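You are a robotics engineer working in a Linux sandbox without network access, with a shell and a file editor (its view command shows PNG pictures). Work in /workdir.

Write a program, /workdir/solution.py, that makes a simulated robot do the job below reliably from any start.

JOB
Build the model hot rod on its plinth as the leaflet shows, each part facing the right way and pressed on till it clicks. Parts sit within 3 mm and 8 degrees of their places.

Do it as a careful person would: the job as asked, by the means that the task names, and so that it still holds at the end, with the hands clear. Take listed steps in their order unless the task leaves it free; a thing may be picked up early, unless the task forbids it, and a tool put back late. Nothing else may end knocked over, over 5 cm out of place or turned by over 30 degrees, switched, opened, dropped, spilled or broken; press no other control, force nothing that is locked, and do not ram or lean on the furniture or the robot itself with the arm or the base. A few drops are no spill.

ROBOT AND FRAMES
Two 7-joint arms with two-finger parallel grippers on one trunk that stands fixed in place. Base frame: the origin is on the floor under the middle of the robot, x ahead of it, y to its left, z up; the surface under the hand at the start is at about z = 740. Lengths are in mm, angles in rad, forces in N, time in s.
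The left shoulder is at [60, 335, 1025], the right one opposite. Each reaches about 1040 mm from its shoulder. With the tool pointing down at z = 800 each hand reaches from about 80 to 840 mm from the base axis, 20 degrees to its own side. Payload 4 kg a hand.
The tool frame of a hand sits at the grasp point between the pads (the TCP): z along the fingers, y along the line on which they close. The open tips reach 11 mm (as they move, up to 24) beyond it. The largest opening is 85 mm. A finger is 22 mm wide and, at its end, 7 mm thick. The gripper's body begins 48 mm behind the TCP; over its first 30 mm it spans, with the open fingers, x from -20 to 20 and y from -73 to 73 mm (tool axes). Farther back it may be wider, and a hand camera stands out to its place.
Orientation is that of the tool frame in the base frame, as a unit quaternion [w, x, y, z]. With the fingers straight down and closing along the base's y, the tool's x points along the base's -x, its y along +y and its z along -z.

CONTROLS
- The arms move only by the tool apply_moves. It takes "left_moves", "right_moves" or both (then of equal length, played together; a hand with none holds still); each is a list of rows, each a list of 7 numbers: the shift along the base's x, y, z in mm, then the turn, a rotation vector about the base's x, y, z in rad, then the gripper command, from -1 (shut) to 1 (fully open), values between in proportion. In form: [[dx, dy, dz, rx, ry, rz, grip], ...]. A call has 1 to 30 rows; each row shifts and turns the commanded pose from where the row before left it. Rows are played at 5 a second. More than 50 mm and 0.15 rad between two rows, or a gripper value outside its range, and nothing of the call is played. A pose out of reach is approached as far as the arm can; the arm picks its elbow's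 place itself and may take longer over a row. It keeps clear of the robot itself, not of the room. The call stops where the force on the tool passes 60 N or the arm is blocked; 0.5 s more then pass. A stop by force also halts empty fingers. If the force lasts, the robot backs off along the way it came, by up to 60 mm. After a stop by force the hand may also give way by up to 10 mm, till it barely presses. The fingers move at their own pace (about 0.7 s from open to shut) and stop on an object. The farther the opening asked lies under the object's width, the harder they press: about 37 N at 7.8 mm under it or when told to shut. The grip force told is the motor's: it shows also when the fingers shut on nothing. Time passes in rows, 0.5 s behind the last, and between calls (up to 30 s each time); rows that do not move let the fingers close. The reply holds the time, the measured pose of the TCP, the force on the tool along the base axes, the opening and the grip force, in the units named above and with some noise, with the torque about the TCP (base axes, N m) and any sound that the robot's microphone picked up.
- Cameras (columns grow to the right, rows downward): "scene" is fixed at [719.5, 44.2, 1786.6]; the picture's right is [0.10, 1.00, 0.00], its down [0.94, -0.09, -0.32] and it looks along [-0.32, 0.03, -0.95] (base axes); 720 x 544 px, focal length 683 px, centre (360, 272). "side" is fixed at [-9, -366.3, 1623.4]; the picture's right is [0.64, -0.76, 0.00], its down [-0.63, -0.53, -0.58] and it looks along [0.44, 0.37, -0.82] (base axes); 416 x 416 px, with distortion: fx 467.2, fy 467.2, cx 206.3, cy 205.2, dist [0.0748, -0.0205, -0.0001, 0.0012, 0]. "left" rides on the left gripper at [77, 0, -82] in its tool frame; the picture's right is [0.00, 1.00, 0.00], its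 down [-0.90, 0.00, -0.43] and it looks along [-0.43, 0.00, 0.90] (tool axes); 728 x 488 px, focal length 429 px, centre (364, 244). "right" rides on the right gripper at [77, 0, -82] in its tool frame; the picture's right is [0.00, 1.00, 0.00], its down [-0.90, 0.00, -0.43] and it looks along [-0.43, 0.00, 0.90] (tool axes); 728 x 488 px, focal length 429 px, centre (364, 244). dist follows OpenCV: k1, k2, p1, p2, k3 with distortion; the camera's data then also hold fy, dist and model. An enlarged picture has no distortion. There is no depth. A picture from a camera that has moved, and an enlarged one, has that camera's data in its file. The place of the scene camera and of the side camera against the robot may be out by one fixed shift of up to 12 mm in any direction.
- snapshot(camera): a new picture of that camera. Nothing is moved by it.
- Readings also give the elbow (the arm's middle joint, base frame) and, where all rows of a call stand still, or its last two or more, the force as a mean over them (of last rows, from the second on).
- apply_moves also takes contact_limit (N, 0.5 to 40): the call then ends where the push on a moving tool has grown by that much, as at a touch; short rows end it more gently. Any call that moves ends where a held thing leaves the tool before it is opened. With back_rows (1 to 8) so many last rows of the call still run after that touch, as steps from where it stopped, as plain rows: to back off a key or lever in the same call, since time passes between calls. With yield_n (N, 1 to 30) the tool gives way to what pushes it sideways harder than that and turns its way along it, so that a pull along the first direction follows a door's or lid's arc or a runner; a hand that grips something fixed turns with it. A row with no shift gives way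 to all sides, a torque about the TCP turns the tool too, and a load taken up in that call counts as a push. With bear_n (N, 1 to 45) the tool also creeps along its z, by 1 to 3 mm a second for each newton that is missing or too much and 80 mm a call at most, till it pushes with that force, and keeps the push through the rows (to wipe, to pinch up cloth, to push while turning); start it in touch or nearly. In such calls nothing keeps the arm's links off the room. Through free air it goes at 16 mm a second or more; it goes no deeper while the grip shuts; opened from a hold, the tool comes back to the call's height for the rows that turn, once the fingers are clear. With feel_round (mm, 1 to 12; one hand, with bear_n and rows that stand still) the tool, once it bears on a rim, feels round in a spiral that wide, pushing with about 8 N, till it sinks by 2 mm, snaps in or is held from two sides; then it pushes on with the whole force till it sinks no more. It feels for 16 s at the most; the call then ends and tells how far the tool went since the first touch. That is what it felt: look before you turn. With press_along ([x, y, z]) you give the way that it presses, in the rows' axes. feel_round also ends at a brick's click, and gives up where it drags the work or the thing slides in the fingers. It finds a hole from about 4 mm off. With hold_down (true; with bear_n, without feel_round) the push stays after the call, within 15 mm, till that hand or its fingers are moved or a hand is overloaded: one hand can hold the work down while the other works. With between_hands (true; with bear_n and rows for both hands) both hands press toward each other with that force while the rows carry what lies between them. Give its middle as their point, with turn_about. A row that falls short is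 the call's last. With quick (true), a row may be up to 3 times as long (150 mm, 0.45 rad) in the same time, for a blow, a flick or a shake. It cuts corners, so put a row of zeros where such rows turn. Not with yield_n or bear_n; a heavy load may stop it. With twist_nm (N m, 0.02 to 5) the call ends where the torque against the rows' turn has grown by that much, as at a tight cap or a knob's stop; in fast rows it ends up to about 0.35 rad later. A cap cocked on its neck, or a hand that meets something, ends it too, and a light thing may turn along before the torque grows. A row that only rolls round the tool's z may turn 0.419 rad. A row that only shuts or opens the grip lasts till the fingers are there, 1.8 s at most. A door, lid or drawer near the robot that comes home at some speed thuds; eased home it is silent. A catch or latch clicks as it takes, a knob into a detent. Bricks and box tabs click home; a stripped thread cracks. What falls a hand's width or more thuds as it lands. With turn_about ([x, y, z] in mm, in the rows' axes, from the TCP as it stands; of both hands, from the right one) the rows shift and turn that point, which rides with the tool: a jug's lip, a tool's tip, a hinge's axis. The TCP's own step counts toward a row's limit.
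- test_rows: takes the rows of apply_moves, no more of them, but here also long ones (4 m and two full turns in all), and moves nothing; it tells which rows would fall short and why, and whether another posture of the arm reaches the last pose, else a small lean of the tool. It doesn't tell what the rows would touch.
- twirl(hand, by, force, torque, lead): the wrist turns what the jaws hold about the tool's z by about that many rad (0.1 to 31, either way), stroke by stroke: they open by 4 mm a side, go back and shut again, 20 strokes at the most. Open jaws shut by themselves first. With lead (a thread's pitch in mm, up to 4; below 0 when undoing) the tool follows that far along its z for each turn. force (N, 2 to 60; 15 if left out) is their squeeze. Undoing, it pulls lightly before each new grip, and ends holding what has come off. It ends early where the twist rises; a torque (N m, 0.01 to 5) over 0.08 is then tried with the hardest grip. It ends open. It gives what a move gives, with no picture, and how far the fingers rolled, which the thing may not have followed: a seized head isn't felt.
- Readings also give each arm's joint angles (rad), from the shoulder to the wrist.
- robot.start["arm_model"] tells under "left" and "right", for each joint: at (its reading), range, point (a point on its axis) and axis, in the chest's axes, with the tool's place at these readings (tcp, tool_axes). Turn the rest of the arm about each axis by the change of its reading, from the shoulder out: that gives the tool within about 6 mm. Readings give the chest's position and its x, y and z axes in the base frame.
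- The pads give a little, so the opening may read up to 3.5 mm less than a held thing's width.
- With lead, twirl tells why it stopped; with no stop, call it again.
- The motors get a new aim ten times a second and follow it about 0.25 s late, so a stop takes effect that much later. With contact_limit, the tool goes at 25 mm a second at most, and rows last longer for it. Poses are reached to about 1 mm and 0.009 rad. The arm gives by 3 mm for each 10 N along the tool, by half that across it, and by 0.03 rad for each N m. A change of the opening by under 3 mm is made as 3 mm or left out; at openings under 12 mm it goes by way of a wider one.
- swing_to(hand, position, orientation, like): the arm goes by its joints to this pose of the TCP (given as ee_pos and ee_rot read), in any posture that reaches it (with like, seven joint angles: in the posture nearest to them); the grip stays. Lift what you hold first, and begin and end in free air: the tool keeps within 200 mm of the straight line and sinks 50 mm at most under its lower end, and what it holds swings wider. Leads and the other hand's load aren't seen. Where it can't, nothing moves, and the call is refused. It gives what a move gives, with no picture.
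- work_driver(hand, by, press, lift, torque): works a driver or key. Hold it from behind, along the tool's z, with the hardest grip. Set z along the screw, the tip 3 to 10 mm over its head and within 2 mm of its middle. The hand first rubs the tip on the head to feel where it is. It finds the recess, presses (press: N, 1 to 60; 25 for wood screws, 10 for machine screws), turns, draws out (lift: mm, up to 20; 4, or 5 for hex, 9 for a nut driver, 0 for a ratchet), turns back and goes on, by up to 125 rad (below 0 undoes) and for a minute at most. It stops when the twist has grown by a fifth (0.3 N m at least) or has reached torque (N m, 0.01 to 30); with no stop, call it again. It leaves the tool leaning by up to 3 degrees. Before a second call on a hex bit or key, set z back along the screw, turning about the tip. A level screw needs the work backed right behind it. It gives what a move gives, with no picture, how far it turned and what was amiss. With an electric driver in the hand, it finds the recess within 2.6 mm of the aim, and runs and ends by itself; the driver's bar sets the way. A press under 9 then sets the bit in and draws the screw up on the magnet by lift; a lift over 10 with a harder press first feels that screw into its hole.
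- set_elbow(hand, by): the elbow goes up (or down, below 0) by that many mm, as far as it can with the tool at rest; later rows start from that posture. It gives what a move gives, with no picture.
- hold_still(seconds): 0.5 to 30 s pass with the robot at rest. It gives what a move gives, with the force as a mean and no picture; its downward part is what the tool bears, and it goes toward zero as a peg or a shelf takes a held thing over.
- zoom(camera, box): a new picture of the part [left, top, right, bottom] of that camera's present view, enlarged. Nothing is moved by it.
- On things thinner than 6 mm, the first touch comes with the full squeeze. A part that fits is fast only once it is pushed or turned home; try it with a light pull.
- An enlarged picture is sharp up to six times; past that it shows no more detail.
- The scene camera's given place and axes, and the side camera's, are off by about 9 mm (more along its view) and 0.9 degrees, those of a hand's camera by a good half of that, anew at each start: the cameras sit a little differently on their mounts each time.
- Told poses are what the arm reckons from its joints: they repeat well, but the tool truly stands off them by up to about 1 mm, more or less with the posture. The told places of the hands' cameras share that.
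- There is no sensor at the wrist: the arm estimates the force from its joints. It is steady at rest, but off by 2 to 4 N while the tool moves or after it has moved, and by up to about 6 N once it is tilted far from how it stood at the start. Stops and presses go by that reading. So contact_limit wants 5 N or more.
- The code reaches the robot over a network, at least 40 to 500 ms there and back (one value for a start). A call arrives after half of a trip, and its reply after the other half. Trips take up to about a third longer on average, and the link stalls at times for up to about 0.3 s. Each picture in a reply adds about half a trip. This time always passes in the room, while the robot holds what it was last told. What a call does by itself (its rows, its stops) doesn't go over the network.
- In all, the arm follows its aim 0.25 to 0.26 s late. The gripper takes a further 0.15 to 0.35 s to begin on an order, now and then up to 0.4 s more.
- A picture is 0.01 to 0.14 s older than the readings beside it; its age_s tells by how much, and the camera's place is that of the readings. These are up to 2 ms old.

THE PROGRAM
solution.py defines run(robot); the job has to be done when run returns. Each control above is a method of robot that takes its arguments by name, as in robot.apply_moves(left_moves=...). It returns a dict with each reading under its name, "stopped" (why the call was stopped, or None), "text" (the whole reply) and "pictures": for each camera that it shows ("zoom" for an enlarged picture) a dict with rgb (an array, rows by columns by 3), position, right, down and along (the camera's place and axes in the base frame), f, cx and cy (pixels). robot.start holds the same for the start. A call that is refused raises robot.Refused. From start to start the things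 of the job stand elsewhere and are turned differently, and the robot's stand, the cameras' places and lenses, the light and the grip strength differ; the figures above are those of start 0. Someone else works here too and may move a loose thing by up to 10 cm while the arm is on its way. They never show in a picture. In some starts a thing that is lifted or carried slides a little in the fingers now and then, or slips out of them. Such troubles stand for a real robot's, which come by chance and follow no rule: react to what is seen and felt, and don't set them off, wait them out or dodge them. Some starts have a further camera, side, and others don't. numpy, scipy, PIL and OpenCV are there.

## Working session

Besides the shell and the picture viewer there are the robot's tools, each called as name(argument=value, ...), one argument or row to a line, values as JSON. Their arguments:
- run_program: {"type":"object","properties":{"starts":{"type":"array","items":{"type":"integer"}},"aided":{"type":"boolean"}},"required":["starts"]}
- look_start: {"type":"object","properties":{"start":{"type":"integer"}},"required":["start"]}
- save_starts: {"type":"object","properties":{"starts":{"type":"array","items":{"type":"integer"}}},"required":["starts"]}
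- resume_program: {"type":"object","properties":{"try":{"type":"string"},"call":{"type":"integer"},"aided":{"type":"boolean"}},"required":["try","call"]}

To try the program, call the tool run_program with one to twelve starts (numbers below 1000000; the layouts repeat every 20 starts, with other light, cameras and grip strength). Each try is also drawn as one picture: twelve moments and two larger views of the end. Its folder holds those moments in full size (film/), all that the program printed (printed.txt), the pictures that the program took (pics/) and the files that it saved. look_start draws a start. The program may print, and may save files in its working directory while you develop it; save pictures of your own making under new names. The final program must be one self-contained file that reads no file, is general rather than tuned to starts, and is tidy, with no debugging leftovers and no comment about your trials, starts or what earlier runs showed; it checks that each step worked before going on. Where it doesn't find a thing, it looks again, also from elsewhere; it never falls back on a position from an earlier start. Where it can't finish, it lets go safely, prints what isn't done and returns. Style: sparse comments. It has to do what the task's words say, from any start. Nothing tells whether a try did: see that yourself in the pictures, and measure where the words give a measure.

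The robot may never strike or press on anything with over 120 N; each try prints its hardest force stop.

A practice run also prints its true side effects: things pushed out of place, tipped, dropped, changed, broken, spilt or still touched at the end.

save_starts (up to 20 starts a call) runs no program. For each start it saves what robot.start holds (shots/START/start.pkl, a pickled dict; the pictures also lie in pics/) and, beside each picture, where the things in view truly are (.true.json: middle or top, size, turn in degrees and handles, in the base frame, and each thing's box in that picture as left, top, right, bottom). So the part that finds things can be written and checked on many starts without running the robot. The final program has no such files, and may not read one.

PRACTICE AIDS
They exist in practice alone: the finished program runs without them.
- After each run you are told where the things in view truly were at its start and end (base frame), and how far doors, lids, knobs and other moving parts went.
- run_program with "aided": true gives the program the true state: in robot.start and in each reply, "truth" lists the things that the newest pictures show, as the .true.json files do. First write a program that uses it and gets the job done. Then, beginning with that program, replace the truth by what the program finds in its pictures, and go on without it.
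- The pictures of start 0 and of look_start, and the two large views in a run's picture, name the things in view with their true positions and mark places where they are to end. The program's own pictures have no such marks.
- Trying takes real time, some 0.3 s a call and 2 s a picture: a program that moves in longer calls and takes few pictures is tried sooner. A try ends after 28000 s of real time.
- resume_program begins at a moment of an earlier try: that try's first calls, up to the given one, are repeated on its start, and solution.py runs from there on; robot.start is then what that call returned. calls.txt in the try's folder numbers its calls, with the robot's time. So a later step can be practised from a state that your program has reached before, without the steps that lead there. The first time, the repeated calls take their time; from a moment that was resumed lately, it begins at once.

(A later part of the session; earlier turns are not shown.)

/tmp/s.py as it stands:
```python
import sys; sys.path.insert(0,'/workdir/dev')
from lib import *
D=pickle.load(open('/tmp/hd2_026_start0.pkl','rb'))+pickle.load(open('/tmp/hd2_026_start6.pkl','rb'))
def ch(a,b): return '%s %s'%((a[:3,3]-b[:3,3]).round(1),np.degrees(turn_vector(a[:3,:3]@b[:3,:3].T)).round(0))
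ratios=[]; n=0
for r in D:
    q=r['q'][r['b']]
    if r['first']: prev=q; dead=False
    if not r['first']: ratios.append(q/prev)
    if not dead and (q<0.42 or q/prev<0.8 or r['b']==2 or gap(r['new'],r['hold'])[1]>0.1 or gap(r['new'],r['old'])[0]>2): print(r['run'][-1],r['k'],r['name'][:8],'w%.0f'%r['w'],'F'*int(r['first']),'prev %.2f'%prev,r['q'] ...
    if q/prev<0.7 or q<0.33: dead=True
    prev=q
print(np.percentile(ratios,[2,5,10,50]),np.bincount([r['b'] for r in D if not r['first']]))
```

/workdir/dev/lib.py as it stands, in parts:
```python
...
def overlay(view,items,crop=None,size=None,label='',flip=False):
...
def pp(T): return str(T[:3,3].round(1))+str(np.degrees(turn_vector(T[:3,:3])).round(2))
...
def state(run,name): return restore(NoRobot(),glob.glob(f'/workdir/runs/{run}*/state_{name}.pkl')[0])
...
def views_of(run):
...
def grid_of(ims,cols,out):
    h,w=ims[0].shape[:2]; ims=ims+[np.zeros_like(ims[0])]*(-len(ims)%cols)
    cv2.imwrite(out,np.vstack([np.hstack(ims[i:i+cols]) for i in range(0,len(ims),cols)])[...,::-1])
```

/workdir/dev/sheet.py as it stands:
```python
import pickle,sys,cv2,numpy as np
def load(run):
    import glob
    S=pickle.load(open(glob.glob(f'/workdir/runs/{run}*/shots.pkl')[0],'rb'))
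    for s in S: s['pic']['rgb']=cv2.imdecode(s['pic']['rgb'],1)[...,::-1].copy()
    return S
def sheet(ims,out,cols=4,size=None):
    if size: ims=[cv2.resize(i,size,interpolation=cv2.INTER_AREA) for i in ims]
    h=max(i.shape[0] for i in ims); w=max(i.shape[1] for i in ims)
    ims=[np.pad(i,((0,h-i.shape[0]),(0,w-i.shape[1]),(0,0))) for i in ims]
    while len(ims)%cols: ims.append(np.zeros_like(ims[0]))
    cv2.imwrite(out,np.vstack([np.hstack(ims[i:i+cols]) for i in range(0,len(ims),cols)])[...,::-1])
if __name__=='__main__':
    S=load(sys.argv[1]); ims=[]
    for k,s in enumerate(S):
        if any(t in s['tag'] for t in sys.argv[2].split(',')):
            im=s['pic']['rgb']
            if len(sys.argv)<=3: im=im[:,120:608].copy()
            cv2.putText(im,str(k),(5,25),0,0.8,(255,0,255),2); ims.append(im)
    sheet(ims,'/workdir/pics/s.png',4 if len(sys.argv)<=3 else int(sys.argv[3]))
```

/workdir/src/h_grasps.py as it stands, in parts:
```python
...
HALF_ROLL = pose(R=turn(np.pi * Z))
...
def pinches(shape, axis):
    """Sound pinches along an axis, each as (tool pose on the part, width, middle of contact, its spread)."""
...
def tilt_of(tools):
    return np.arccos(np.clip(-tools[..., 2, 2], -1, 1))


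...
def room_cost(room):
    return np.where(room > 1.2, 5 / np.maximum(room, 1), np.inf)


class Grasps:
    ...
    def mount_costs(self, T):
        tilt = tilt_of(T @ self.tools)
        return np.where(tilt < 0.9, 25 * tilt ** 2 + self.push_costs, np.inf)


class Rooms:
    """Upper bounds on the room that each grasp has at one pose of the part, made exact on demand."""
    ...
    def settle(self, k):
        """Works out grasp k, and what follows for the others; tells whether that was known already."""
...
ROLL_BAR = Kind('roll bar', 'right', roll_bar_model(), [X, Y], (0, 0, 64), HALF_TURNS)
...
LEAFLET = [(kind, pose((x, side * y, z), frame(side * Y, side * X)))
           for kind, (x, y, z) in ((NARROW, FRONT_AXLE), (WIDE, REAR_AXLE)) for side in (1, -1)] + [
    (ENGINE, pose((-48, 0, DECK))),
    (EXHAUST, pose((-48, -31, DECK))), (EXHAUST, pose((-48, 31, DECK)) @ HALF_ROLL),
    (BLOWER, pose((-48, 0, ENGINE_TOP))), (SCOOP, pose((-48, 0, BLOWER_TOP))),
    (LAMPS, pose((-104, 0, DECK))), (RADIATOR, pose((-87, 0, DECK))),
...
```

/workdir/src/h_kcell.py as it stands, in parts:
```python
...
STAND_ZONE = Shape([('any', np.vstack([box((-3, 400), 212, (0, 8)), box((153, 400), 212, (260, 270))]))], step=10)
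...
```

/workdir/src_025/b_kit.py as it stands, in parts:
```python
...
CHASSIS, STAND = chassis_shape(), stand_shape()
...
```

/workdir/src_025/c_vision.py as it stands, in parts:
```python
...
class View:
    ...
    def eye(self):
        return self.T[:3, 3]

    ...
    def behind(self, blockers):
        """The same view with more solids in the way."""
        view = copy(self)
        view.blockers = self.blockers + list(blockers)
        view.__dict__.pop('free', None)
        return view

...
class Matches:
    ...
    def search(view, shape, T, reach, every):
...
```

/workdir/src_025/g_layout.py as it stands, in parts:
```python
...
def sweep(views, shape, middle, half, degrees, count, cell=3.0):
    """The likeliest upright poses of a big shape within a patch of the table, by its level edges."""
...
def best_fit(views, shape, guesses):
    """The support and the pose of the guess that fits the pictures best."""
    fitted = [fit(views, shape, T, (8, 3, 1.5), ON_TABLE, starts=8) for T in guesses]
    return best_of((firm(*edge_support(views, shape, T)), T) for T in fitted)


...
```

```bash
cd /workdir; python3 /tmp/s.py | cut -c1-150 | tail -n +51 | grep -v headlamp | head -40
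```

```text
6 254 seat w8 F prev 0.52 [0.33 0.52 0.39] 1 [3.4 0.3 0.5] [-1.  5. -2.] vs old [3.9 0.1 0.6]
6 256 seat w8  prev 0.52 [0.62 0.51 0.34] 0 [0. 0. 0.] [-0. -0. -0.] vs old [ 4.1 -0.2  0.3]
6 258 seat w8  prev 0.62 [0.59 0.64 0.46] 1 [ 0.6 -0.1 -0.1] [ 0.  1. -1.] vs old [ 4.7 -0.2  0.2]
6 296 roll bar w45  prev 0.80 [0.24 0.8  0.23] 1 [-1.3  0.1 -0.1] [-0. -2.  8.] vs old [14.5  0.5 -6.2]
6 298 roll bar w43  prev 0.80 [0.19 0.74 0.84] 2 [-3.8 -1.  -4. ] [ 0. -6. 10.] vs old [-12.1  -0.8 -19.6]
6 300 roll bar w42  prev 0.84 [0.29 0.78 0.78] 1 [-2.   0.4 -0.5] [-1. -3.  2.] vs old [ -3.7  -0.7 -24.2]
6 407 roll bar w44  prev 0.85 [0.21 0.78 0.78] 1 [-0.8 -0.1 -0.2] [ -0.  -0. -10.] vs old [-0.6 -0.1 -0.3]
6 414 roll bar w44 F prev 0.87 [0.25 0.87 0.26] 1 [0.5 0.2 0.3] [-0.  0. 10.] vs old [2.4 0.5 1.2]
7 94 exhaust w31 F prev 0.44 [0.33 0.44 0.45] 1 [-0.8  2.3 -0.6] [ 2. -0.  1.] vs old [-0.1  2.7  0.2]
7 117 air scoo w26  prev 0.70 [0.38 0.39 0.55] 2 [ 3.7 -0.1 -6.2] [  0. -15.   0.] vs old [-0.1 -0.2  1.9]
7 119 air scoo w26  prev 0.55 [0.48 0.74 0.77] 1 [-0.4 -0.  -0.5] [-0. -7.  0.] vs old [-0.5 -0.2  1.6]
8 70 exhaust w31 F prev 0.65 [0.27 0.47 0.65] 2 [-0.8 -1.3  0.3] [-1.  0. -0.] vs old [ 0.4 -0.2 -0.8]
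8 111 air scoo w26  prev 0.73 [0.2  0.31 0.72] 2 [ -7.1  -0.5 -15.4] [  0. -45.   2.] vs old [ 0.1 -0.1  1.1]
8 115 air scoo w26  prev 0.91 [0.39 0.49 0.66] 2 [ 5.1 -0.3 -6.3] [ -2. -12.   0.] vs old [ 2.8 -0.5 -8.1]
8 117 air scoo w26  prev 0.66 [0.62 0.68 0.77] 2 [ 2.6 -0.1 -1.4] [ 0.  1. -0.] vs old [ 2.7 -0.7  1.9]
8 119 air scoo w26  prev 0.77 [0.59 0.63 0.64] 1 [0.1 0.1 0. ] [ 0. -0. -0.] vs old [ 2.3 -1.   2.1]
8 121 air scoo w26  prev 0.63 [0.42 0.46 0.69] 2 [ 2.4 -0.1  2.7] [ 2. -3.  0.] vs old [ 1.6 -0.9  1.7]
8 123 air scoo w26  prev 0.69 [0.56 0.71 0.71] 1 [-0.2  0.1 -0.2] [-0.  0.  0.] vs old [ 1.4 -0.9  1.8]
8 125 air scoo w26  prev 0.71 [0.42 0.55 0.39] 1 [0.5 0.  0.3] [ 1. -1. -1.] vs old [-2.3 -0.8 -2.4]
8 127 air scoo w26  prev 0.55 [0.48 0.52 0.57] 1 [-0.1  0.1  0.1] [ 1.  0. -1.] vs old [  4.8  -0.8 -14.4]
8 129 air scoo w26  prev 0.52 [0.51 0.52 0.54] 0 [-0. -0.  0.] [-0.  0. -0.] vs old [  4.7  -0.8 -14.4]
8 222 radiator w34  prev 0.82 [0.55 0.64 0.66] 1 [-0.2  0.  -0.2] [-0. -0.  0.] vs old [ 2.7 -0.4 -0.8]
8 224 radiator w34  prev 0.64 [0.63 0.65 0.51] 0 [-0. -0.  0.] [ 0. -0.  0.] vs old [ 2.6 -0.5 -0.9]
8 226 radiator w34  prev 0.63 [0.69 0.7  0.54] 0 [ 0. -0.  0.] [ 0. -0.  0.] vs old [ 2.4 -0.4 -1. ]
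8 251 seat w8 F prev 0.61 [0.32 0.61 0.64] 1 [ 1.6 -0.4 -2.5] [-0.  8. -0.] vs old [-0.1 -0.4  0.3]
8 266 seat w8 F prev 0.51 [0.54 0.51 0.34] 1 [3.4 0.6 0.9] [-0.  4. -2.] vs old [3.5 0.6 1.1]
8 268 seat w8  prev 0.51 [0.64 0.66 0.41] 0 [ 0. -0.  0.] [0. 0. 0.] vs old [3.6 0.6 0.9]
9 90 exhaust w31  prev 0.71 [0.49 0.34 0.33] 0 [0. 0. 0.] [-0.  0. -0.] vs old [-0.5  0.2  0.1]
9 111 air scoo w18 F prev 0.64 [0.26 0.57 0.64] 2 [-1.6 -1.   1. ] [-1. -4. -1.] vs old [-2.1 -0.7  0.9]
9 114 air scoo w26 F prev 0.62 [0.25 0.62 0.68] 1 [-0.8 -1.3 -0.8] [ 0. -0. -2.] vs old [12.7 -1.4 14. ]
9 116 air scoo w26  prev 0.62 [0.61 0.72 0.73] 1 [ 0.2 -0.1  0.3] [ 0.  0. -0.] vs old [12.7 -1.3 14. ]
9 118 air scoo w26  prev 0.72 [0.6  0.68 0.66] 1 [-0.1  0.3 -0.1] [-0. -0.  0.] vs old [12.7 -1.1 14. ]
9 120 air scoo w26  prev 0.68 [0.22 0.4  0.81] 2 [-1.8  0.1 -8.5] [  0. -41.  -3.] vs old [ 0.5 -0.7 41.2]
9 122 air scoo w26  prev 0.81 [0.77 0.82 0.77] 1 [-0.2 -0.  -0.3] [ 0. -2. -0.] vs old [ 0.3 -0.7 41. ]
9 165 radiator w34  prev 0.68 [0.19 0.51 0.61] 2 [0.6 0.6 3.8] [-0. -0. -0.] vs old [-1.2  0.1  1.3]
9 187 steering w23 F prev 0.69 [0.5  0.61 0.69] 2 [-0.3  0.7  1.3] [-3.  2.  6.] vs old [-1.3  0.7  2.3]
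9 189 steering w23  prev 0.69 [0.56 0.59 0.58] 0 [-0.  0.  0.] [ 0.  0. -0.] vs old [-1.4  0.6  1.4]
9 191 steering w23  prev 0.56 [0.5  0.51 0.52] 0 [0. 0. 0.] [0. 0. 0.] vs old [-1.5  0.4  1.4]
9 193 steering w23  prev 0.50 [0.47 0.53 0.54] 1 [-1.1 -1.2 -1.5] [2. 2. 0.] vs old [-2.6 -0.8 -0.2]
9 195 steering w23  prev 0.53 [0.49 0.48 0.46] 0 [-0.  0.  0.] [ 0. -0.  0.] vs old [-2.6 -0.9 -0.1]
```

```bash
cd /workdir; grep -h MOUNTED runs/02[3-6]_*/log.txt | grep -oE '(True|False) (True|False)' | sort | uniq -c; grep MOUNTED runs/02[3-6]_*/log.txt | grep -v 'True True' | cut -c1-120; grep -c pop runs/02[3-6]_*/log.txt | grep -v ':0'; python3 - <<'E'
import re,glob,collections
c=collections.defaultdict(lambda:[0,0])
for f in glob.glob('/workdir/runs/026_*/log.txt'):
    n=0
    for l in open(f):
        if 'press plan' in l: n+=1
        if 'MOUNTED' in l:
            k=re.search('MOUNTED ([a-z ]+) ',l)[1]; c[k][0]+=1; c[k][1]+= n>('wheel' in k); n=0
print(dict(c))
E
```

```text
      3 False False
      2 True False
    160 True True
runs/023_start1/log.txt:172 t339 r207 v29 MOUNTED narrow wheel True 0.90 [0.2 0.2 0.3][0. 0. 0.]
runs/023_start1/log.txt:242 t476 r273 v38 MOUNTED narrow wheel True 0.91 [ 0.2 -0.2  0.6][-0.  0.  0.]
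runs/023_start1/log.txt:316 t610 r339 v49 MOUNTED wide wheel True 0.89 [ 0.3 -0.3  1. ][-0.  0.  0.]
runs/023_start1/log.txt:378 t715 r403 v56 MOUNTED wide wheel True 0.18 [-0.9 -0.6 -0.5][ 0.  3. -0.]
runs/023_start1/log.txt:450 t850 r462 v66 MOUNTED engine block True 0.87 [ 0.2 -0.   0. ][-0. -0. -1.]
runs/023_start1/log.txt:523 t991 r523 v77 MOUNTED exhaust True 0.62 [ 0.  -0.5 -0. ][-1. -0.  0.]
runs/023_start1/log.txt:570 t1073 r560 v86 MOUNTED exhaust True 0.88 [-0.4  0.1  0.1][1. 0. 1.]
runs/023_start1/log.txt:618 t1160 r602 v95 MOUNTED blower True 0.75 [-0.1  0.1 -0.2][1. 1. 0.]
runs/023_start2/log.txt:177 t370 r223 v29 MOUNTED narrow wheel True 0.94 [0.  0.  0.4][-0.  0.  0.]
runs/023_start2/log.txt:352 t702 r418 v54 MOUNTED narrow wheel False 0.07 [ 0.3 -0.  -0.3][ 0. -2. -0.]
runs/023_start3/log.txt:159 t288 r183 v28 MOUNTED narrow wheel True 1.02 [0.2 0.1 0. ][ 0. -0.  0.]
runs/023_start3/log.txt:210 t363 r229 v35 MOUNTED narrow wheel True 0.88 [ 0.2 -2.7  0.9][-0.  0. -0.]
runs/023_start3/log.txt:259 t440 r271 v42 MOUNTED wide wheel True 0.30 [ 0.5 -0.  -0.4][ 3. -2.  0.]
runs/023_start3/log.txt:350 t566 r359 v59 MOUNTED wide wheel True 0.88 [0.6 4.1 0.6][ 0.  0. -0.]
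runs/023_start3/log.txt:449 t705 r431 v74 MOUNTED engine block True 0.97 [-0.2  0.2  0.1][ 0. -0. -0.]
runs/023_start3/log.txt:519 t836 r492 v85 MOUNTED exhaust True 0.91 [0.  0.1 0. ][ 0.  0. -0.]
runs/023_start4/log.txt:177 t332 r218 v29 MOUNTED narrow wheel True 0.95 [0.1 0.  0.2][0. 0. 0.]
runs/023_start4/log.txt:233 t429 r269 v36 MOUNTED narrow wheel True 0.92 [ 0.1 -0.3 -0.2][-0.  0.  0.]
runs/023_start4/log.txt:292 t532 r326 v45 MOUNTED wide wheel True 0.90 [ 0.2 -0.1  1.3][0. 1. 0.]
runs/023_start4/log.txt:389 t711 r427 v59 MOUNTED wide wheel True 0.97 [ 0.1 -0.2  0.1][ 0. -0.  0.]
runs/023_start4/log.txt:455 t829 r485 v72 MOUNTED engine block True 0.84 [0.3 0.1 0.2][-0.  1. -0.]
runs/023_start4/log.txt:524 t956 r539 v82 MOUNTED exhaust True 0.55 [-0.1  0.1  0.1][1. 0. 0.]
runs/023_start4/log.txt:564 t1021 r567 v89 MOUNTED exhaust True 0.88 [0.  0.2 0.1][ 0. -0.  0.]
runs/023_start4/log.txt:668 t1216 r651 v106 MOUNTED blower True 0.73 [-0.1 -0.1 -0.1][-1. -0.  0.]
runs/023_start4/log.txt:716 t1300 r705 v115 MOUNTED air scoop True 0.79 [ 0.8 -0.   0.1][-0.  0. -0.]
runs/023_start4/log.txt:1080 t1988 r1111 v170 MOUNTED headlamp bar True 0.69 [-0.8 -0.3  0.2][-0.  1.  0.]
runs/023_start4/log.txt:1436 t2572 r1528 v232 MOUNTED radiator True 0.67 [-0.1 -0.  -0. ][0. 0. 0.]
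runs/023_start4/log.txt:1481 t2650 r1576 v239 MOUNTED body True 0.87 [-0.6 -0.  -0.1][-1.  1.  0.]
runs/023_start4/log.txt:1558 t2784 r1642 v249 MOUNTED steering column True 0.63 [ 0.3 -0.3 -0. ][-0. -0.  0.]
runs/023_start4/log.txt:1633 t2927 r1734 v261 MOUNTED seat True 0.90 [-0.6 -0.1  0. ][-0.  1. -1.]
runs/025_start1/log.txt:450 t874 r472 v64 MOUNTED wide wheel True False [401.9  62. ]
runs/025_start2/log.txt:513 t1058 r583 v66 MOUNTED wide wheel False False [485.1 165.8]
runs/025_start4/log.txt:330 t620 r351 v44 MOUNTED narrow wheel True False [406.4  18.5]
runs/026_start6/log.txt:530 t939 r591 v86 MOUNTED exhaust False False [366.  19.]
runs/026_start8/log.txt:997 t1465 r916 v164 MOUNTED air scoop False False [417.1 126.8]
runs/024_start1/log.txt:1
runs/024_start3/log.txt:2
runs/024_start4/log.txt:1
runs/025_start1/log.txt:1
runs/025_start2/log.txt:3
runs/025_start4/log.txt:1
{'narrow wheel': [16, 1], 'wide wheel': [16, 0], 'engine block': [8, 0], 'exhaust': [16, 1], 'blower': [7, 0], 'air scoop': [6, 1], 'headlamp bar': [6, 1], 'radiator': [6, 0], 'body': [6, 0], 'steering column': [5, 0], 'seat': [10, 0], 'windscreen': [5, 0], 'tank': [5, 0], 'roll bar': [4, 0]}
```

```bash
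cd /workdir; cat > /tmp/t7.py <<'E'
import sys; sys.path.insert(0,'/workdir/dev')
from lib import *
seen=set()
for n,(k,M) in enumerate(LEAFLET):
    if k.round: continue
    g=k.grasps; found=[p for a in k.pinch_axes for p in pinches(k.shape,a)]; found+=found
    mid=np.array([f[2] for f in found]); sp=np.array([f[3] for f in found]); lever=np.linalg.norm(np.cross(mid*[1,1,0],g.tools[:,:3,1]),axis=1)
    things=[(CHASSIS,np.eye(4))]+[(kk.shape,T) for kk,T in LEAFLET[:n]]
    m=g.mount_costs(M)+g.costs; out=[]
    for w,j in g.by_width:
        mm=np.full(len(m),np.inf); mm[j]=m[j]
        if not np.isfinite(mm.min()): continue
        R=Rooms(g,M,things,np.isfinite(mm))
        while True:
            t=mm+room_cost(R.bounds); i=t.argmin()
            if not np.isfinite(t[i]) or R.settle(i): break
        if np.isfinite(t[i]): out.append((t[i],'w%.0f c%.1f sp%.1f lev%.1f tilt%.0f z%.0f room%.0f'%(w,t[i],sp[i],lever[i],np.degrees(tilt_of(M@g.tools[i])),mid[i][2],R.bounds[i])))
    print(k.name,' | '.join(s for _,s in sorted(out)[:4]))
E
python3 /tmp/t7.py
```

```text
engine block w40 c2.8 sp6.5 lev0.1 tilt0 z24 room9 | w55 c7.9 sp3.6 lev0.0 tilt0 z11 room3 | w8 c19.2 sp1.7 lev3.5 tilt15 z33 room12 | w13 c20.6 sp1.5 lev23.2 tilt8 z13 room4
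exhaust w31 c4.0 sp5.8 lev1.2 tilt0 z20 room4 | w34 c12.6 sp3.2 lev0.3 tilt8 z8 room2
exhaust w31 c4.0 sp5.8 lev1.2 tilt0 z20 room4 | w34 c12.6 sp3.2 lev0.3 tilt8 z8 room2
blower w20 c4.5 sp7.0 lev0.2 tilt0 z10 room4 | w39 c5.2 sp4.2 lev0.0 tilt0 z9 room4 | w29 c11.4 sp3.0 lev9.1 tilt8 z10 room3 | w13 c14.1 sp1.9 lev22.2 tilt0 z8 room3
air scoop w28 c5.0 sp4.1 lev0.0 tilt0 z9 room4 | w26 c6.1 sp3.5 lev12.5 tilt0 z13 room6 | w25 c6.3 sp3.5 lev9.5 tilt0 z14 room8 | w24 c7.7 sp2.9 lev6.7 tilt0 z14 room8
headlamp bar w11 c9.0 sp7.5 lev16.3 tilt22 z13 room3 | w58 c11.2 sp1.7 lev3.5 tilt0 z15 room4 | w57 c12.1 sp1.8 lev3.2 tilt0 z16 room4
radiator w34 c3.6 sp8.3 lev0.0 tilt0 z22 room3 | w12 c12.2 sp2.5 lev13.8 tilt8 z35 room2
body w57 c2.3 sp8.6 lev0.2 tilt0 z19 room9 | w76 c5.9 sp6.6 lev0.0 tilt0 z28 room3
steering column w23 c11.3 sp1.6 lev4.9 tilt0 z37 room6 | w22 c15.6 sp1.4 lev5.2 tilt8 z37 room12
seat w9 c4.0 sp6.6 lev0.0 tilt0 z35 room6 | w22 c5.6 sp4.9 lev13.3 tilt0 z35 room3 | w8 c10.6 sp3.1 lev9.1 tilt8 z34 room4 | w21 c10.8 sp3.9 lev15.5 tilt8 z35 room4
seat w9 c4.2 sp6.1 lev1.0 tilt0 z35 room6 | w8 c10.6 sp3.1 lev9.1 tilt8 z34 room4
windscreen w51 c3.0 sp8.0 lev0.0 tilt0 z17 room4 | w3 c4.2 sp7.2 lev22.2 tilt0 z25 room8 | w11 c8.0 sp6.5 lev14.0 tilt0 z5 room2
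tank w24 c3.7 sp6.7 lev0.0 tilt0 z20 room4 | w42 c6.0 sp4.1 lev0.6 tilt0 z19 room2
roll bar w45 c3.8 sp5.3 lev0.0 tilt0 z46 room5 | w5 c4.8 sp6.4 lev0.0 tilt0 z62 room4
```

```bash
cd /workdir; cat > /tmp/t8.py <<'E'
import sys; sys.path.insert(0,'/workdir/dev')
from lib import *
get,R,F=views_of('026_start6'); c=state('026_start6','m17')
ks=[404,405,406]; print([R[k]['held'][0] for k in ks],R[404]['plinth'][:3,3])
views=[get(k).behind([(STAND_ZONE,c.stand),(ROLL_BAR.shape,get(k).tool@R[k]['held'][1])]) for k in ks]
P=R[404]['plinth']
for sh in (CHASSIS,c.car):
    t=time.time(); g=sweep(views, sh, P[:2, 3], (130, 130), np.arange(0, 360, 4), 4)
    for T in g:
        print(pp(T),[ (round(s,2),pp(U)) for s,U in (best_fit(views,c.car,[T]),best_fit(views,c.car,[T@HALF_ROLL]))])
    print(time.time()-t)
grid_of([cv2.resize(overlay(v,[(c.car,P)]),(480,322)) for v in views],3,'/workdir/pics/a.png')
E
python3 /tmp/t8.py
```

```text
['roll bar', 'roll bar', 'roll bar'] [364.26  21.49 740.27]
[330.3 -27.5 740. ][  0.   0. -56.] [(np.float64(0.13), '[335.7 -25.2 739.5][ -0.01  -0.01 -52.63]'), (np.float64(0.14), '[335.2 -25.3 740.1][ -0.02  -0.01 127.6 ]')]
[330.3 -27.5 740. ][  0.   0. 124.] [(np.float64(0.14), '[335.2 -25.3 740.1][ -0.02  -0.01 127.6 ]'), (np.float64(0.13), '[335.7 -25.2 739.5][ -0.01  -0.01 -52.63]')]
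[312.3 -27.5 740. ][  0.   0. -72.] [(np.float64(0.12), '[316.2 -24.  740.1][  0.01  -0.   -70.49]'), (np.float64(0.12), '[318.2 -23.6 740.1][ -0.02   0.01 111.34]')]
[309.3  -0.5 740. ][  0.   0. 124.] [(np.float64(0.13), '[315.3   2.7 740.2][  0.02  -0.01 128.72]'), (np.float64(0.13), '[309.2   3.6 739.7][ -0.01  -0.   -54.65]')]
5.697231769561768
[372.3  -6.5 740. ][  0.   0. -60.] [(np.float64(0.37), '[373.3  -5.2 740.3][  0.04  -0.   -57.53]'), (np.float64(0.2), '[372.8  -4.5 740.8][ -0.09   0.05 122.47]')]
[363.3  14.5 740. ][  0.   0. 124.] [(np.float64(0.16), '[363.6  16.5 739.8][  0.01   0.01 123.74]'), (np.float64(0.16), '[357.9  13.9 739.8][  0.01  -0.01 -55.8 ]')]
[327.3 -24.5 740. ][  0.   0. 124.] [(np.float64(0.14), '[330.9 -20.4 739.4][  0.01  -0.01 127.86]'), (np.float64(0.13), '[332.4 -21.2 739.5][  0.    -0.   -52.37]')]
[327.3 -27.5 740. ][  0.   0. -64.] [(np.float64(0.14), '[333.3 -23.5 739.8][  0.     0.   -63.96]'), (np.float64(0.13), '[328.  -27.9 740.1][ -0.02   0.01 116.76]')]
4.57743501663208
```

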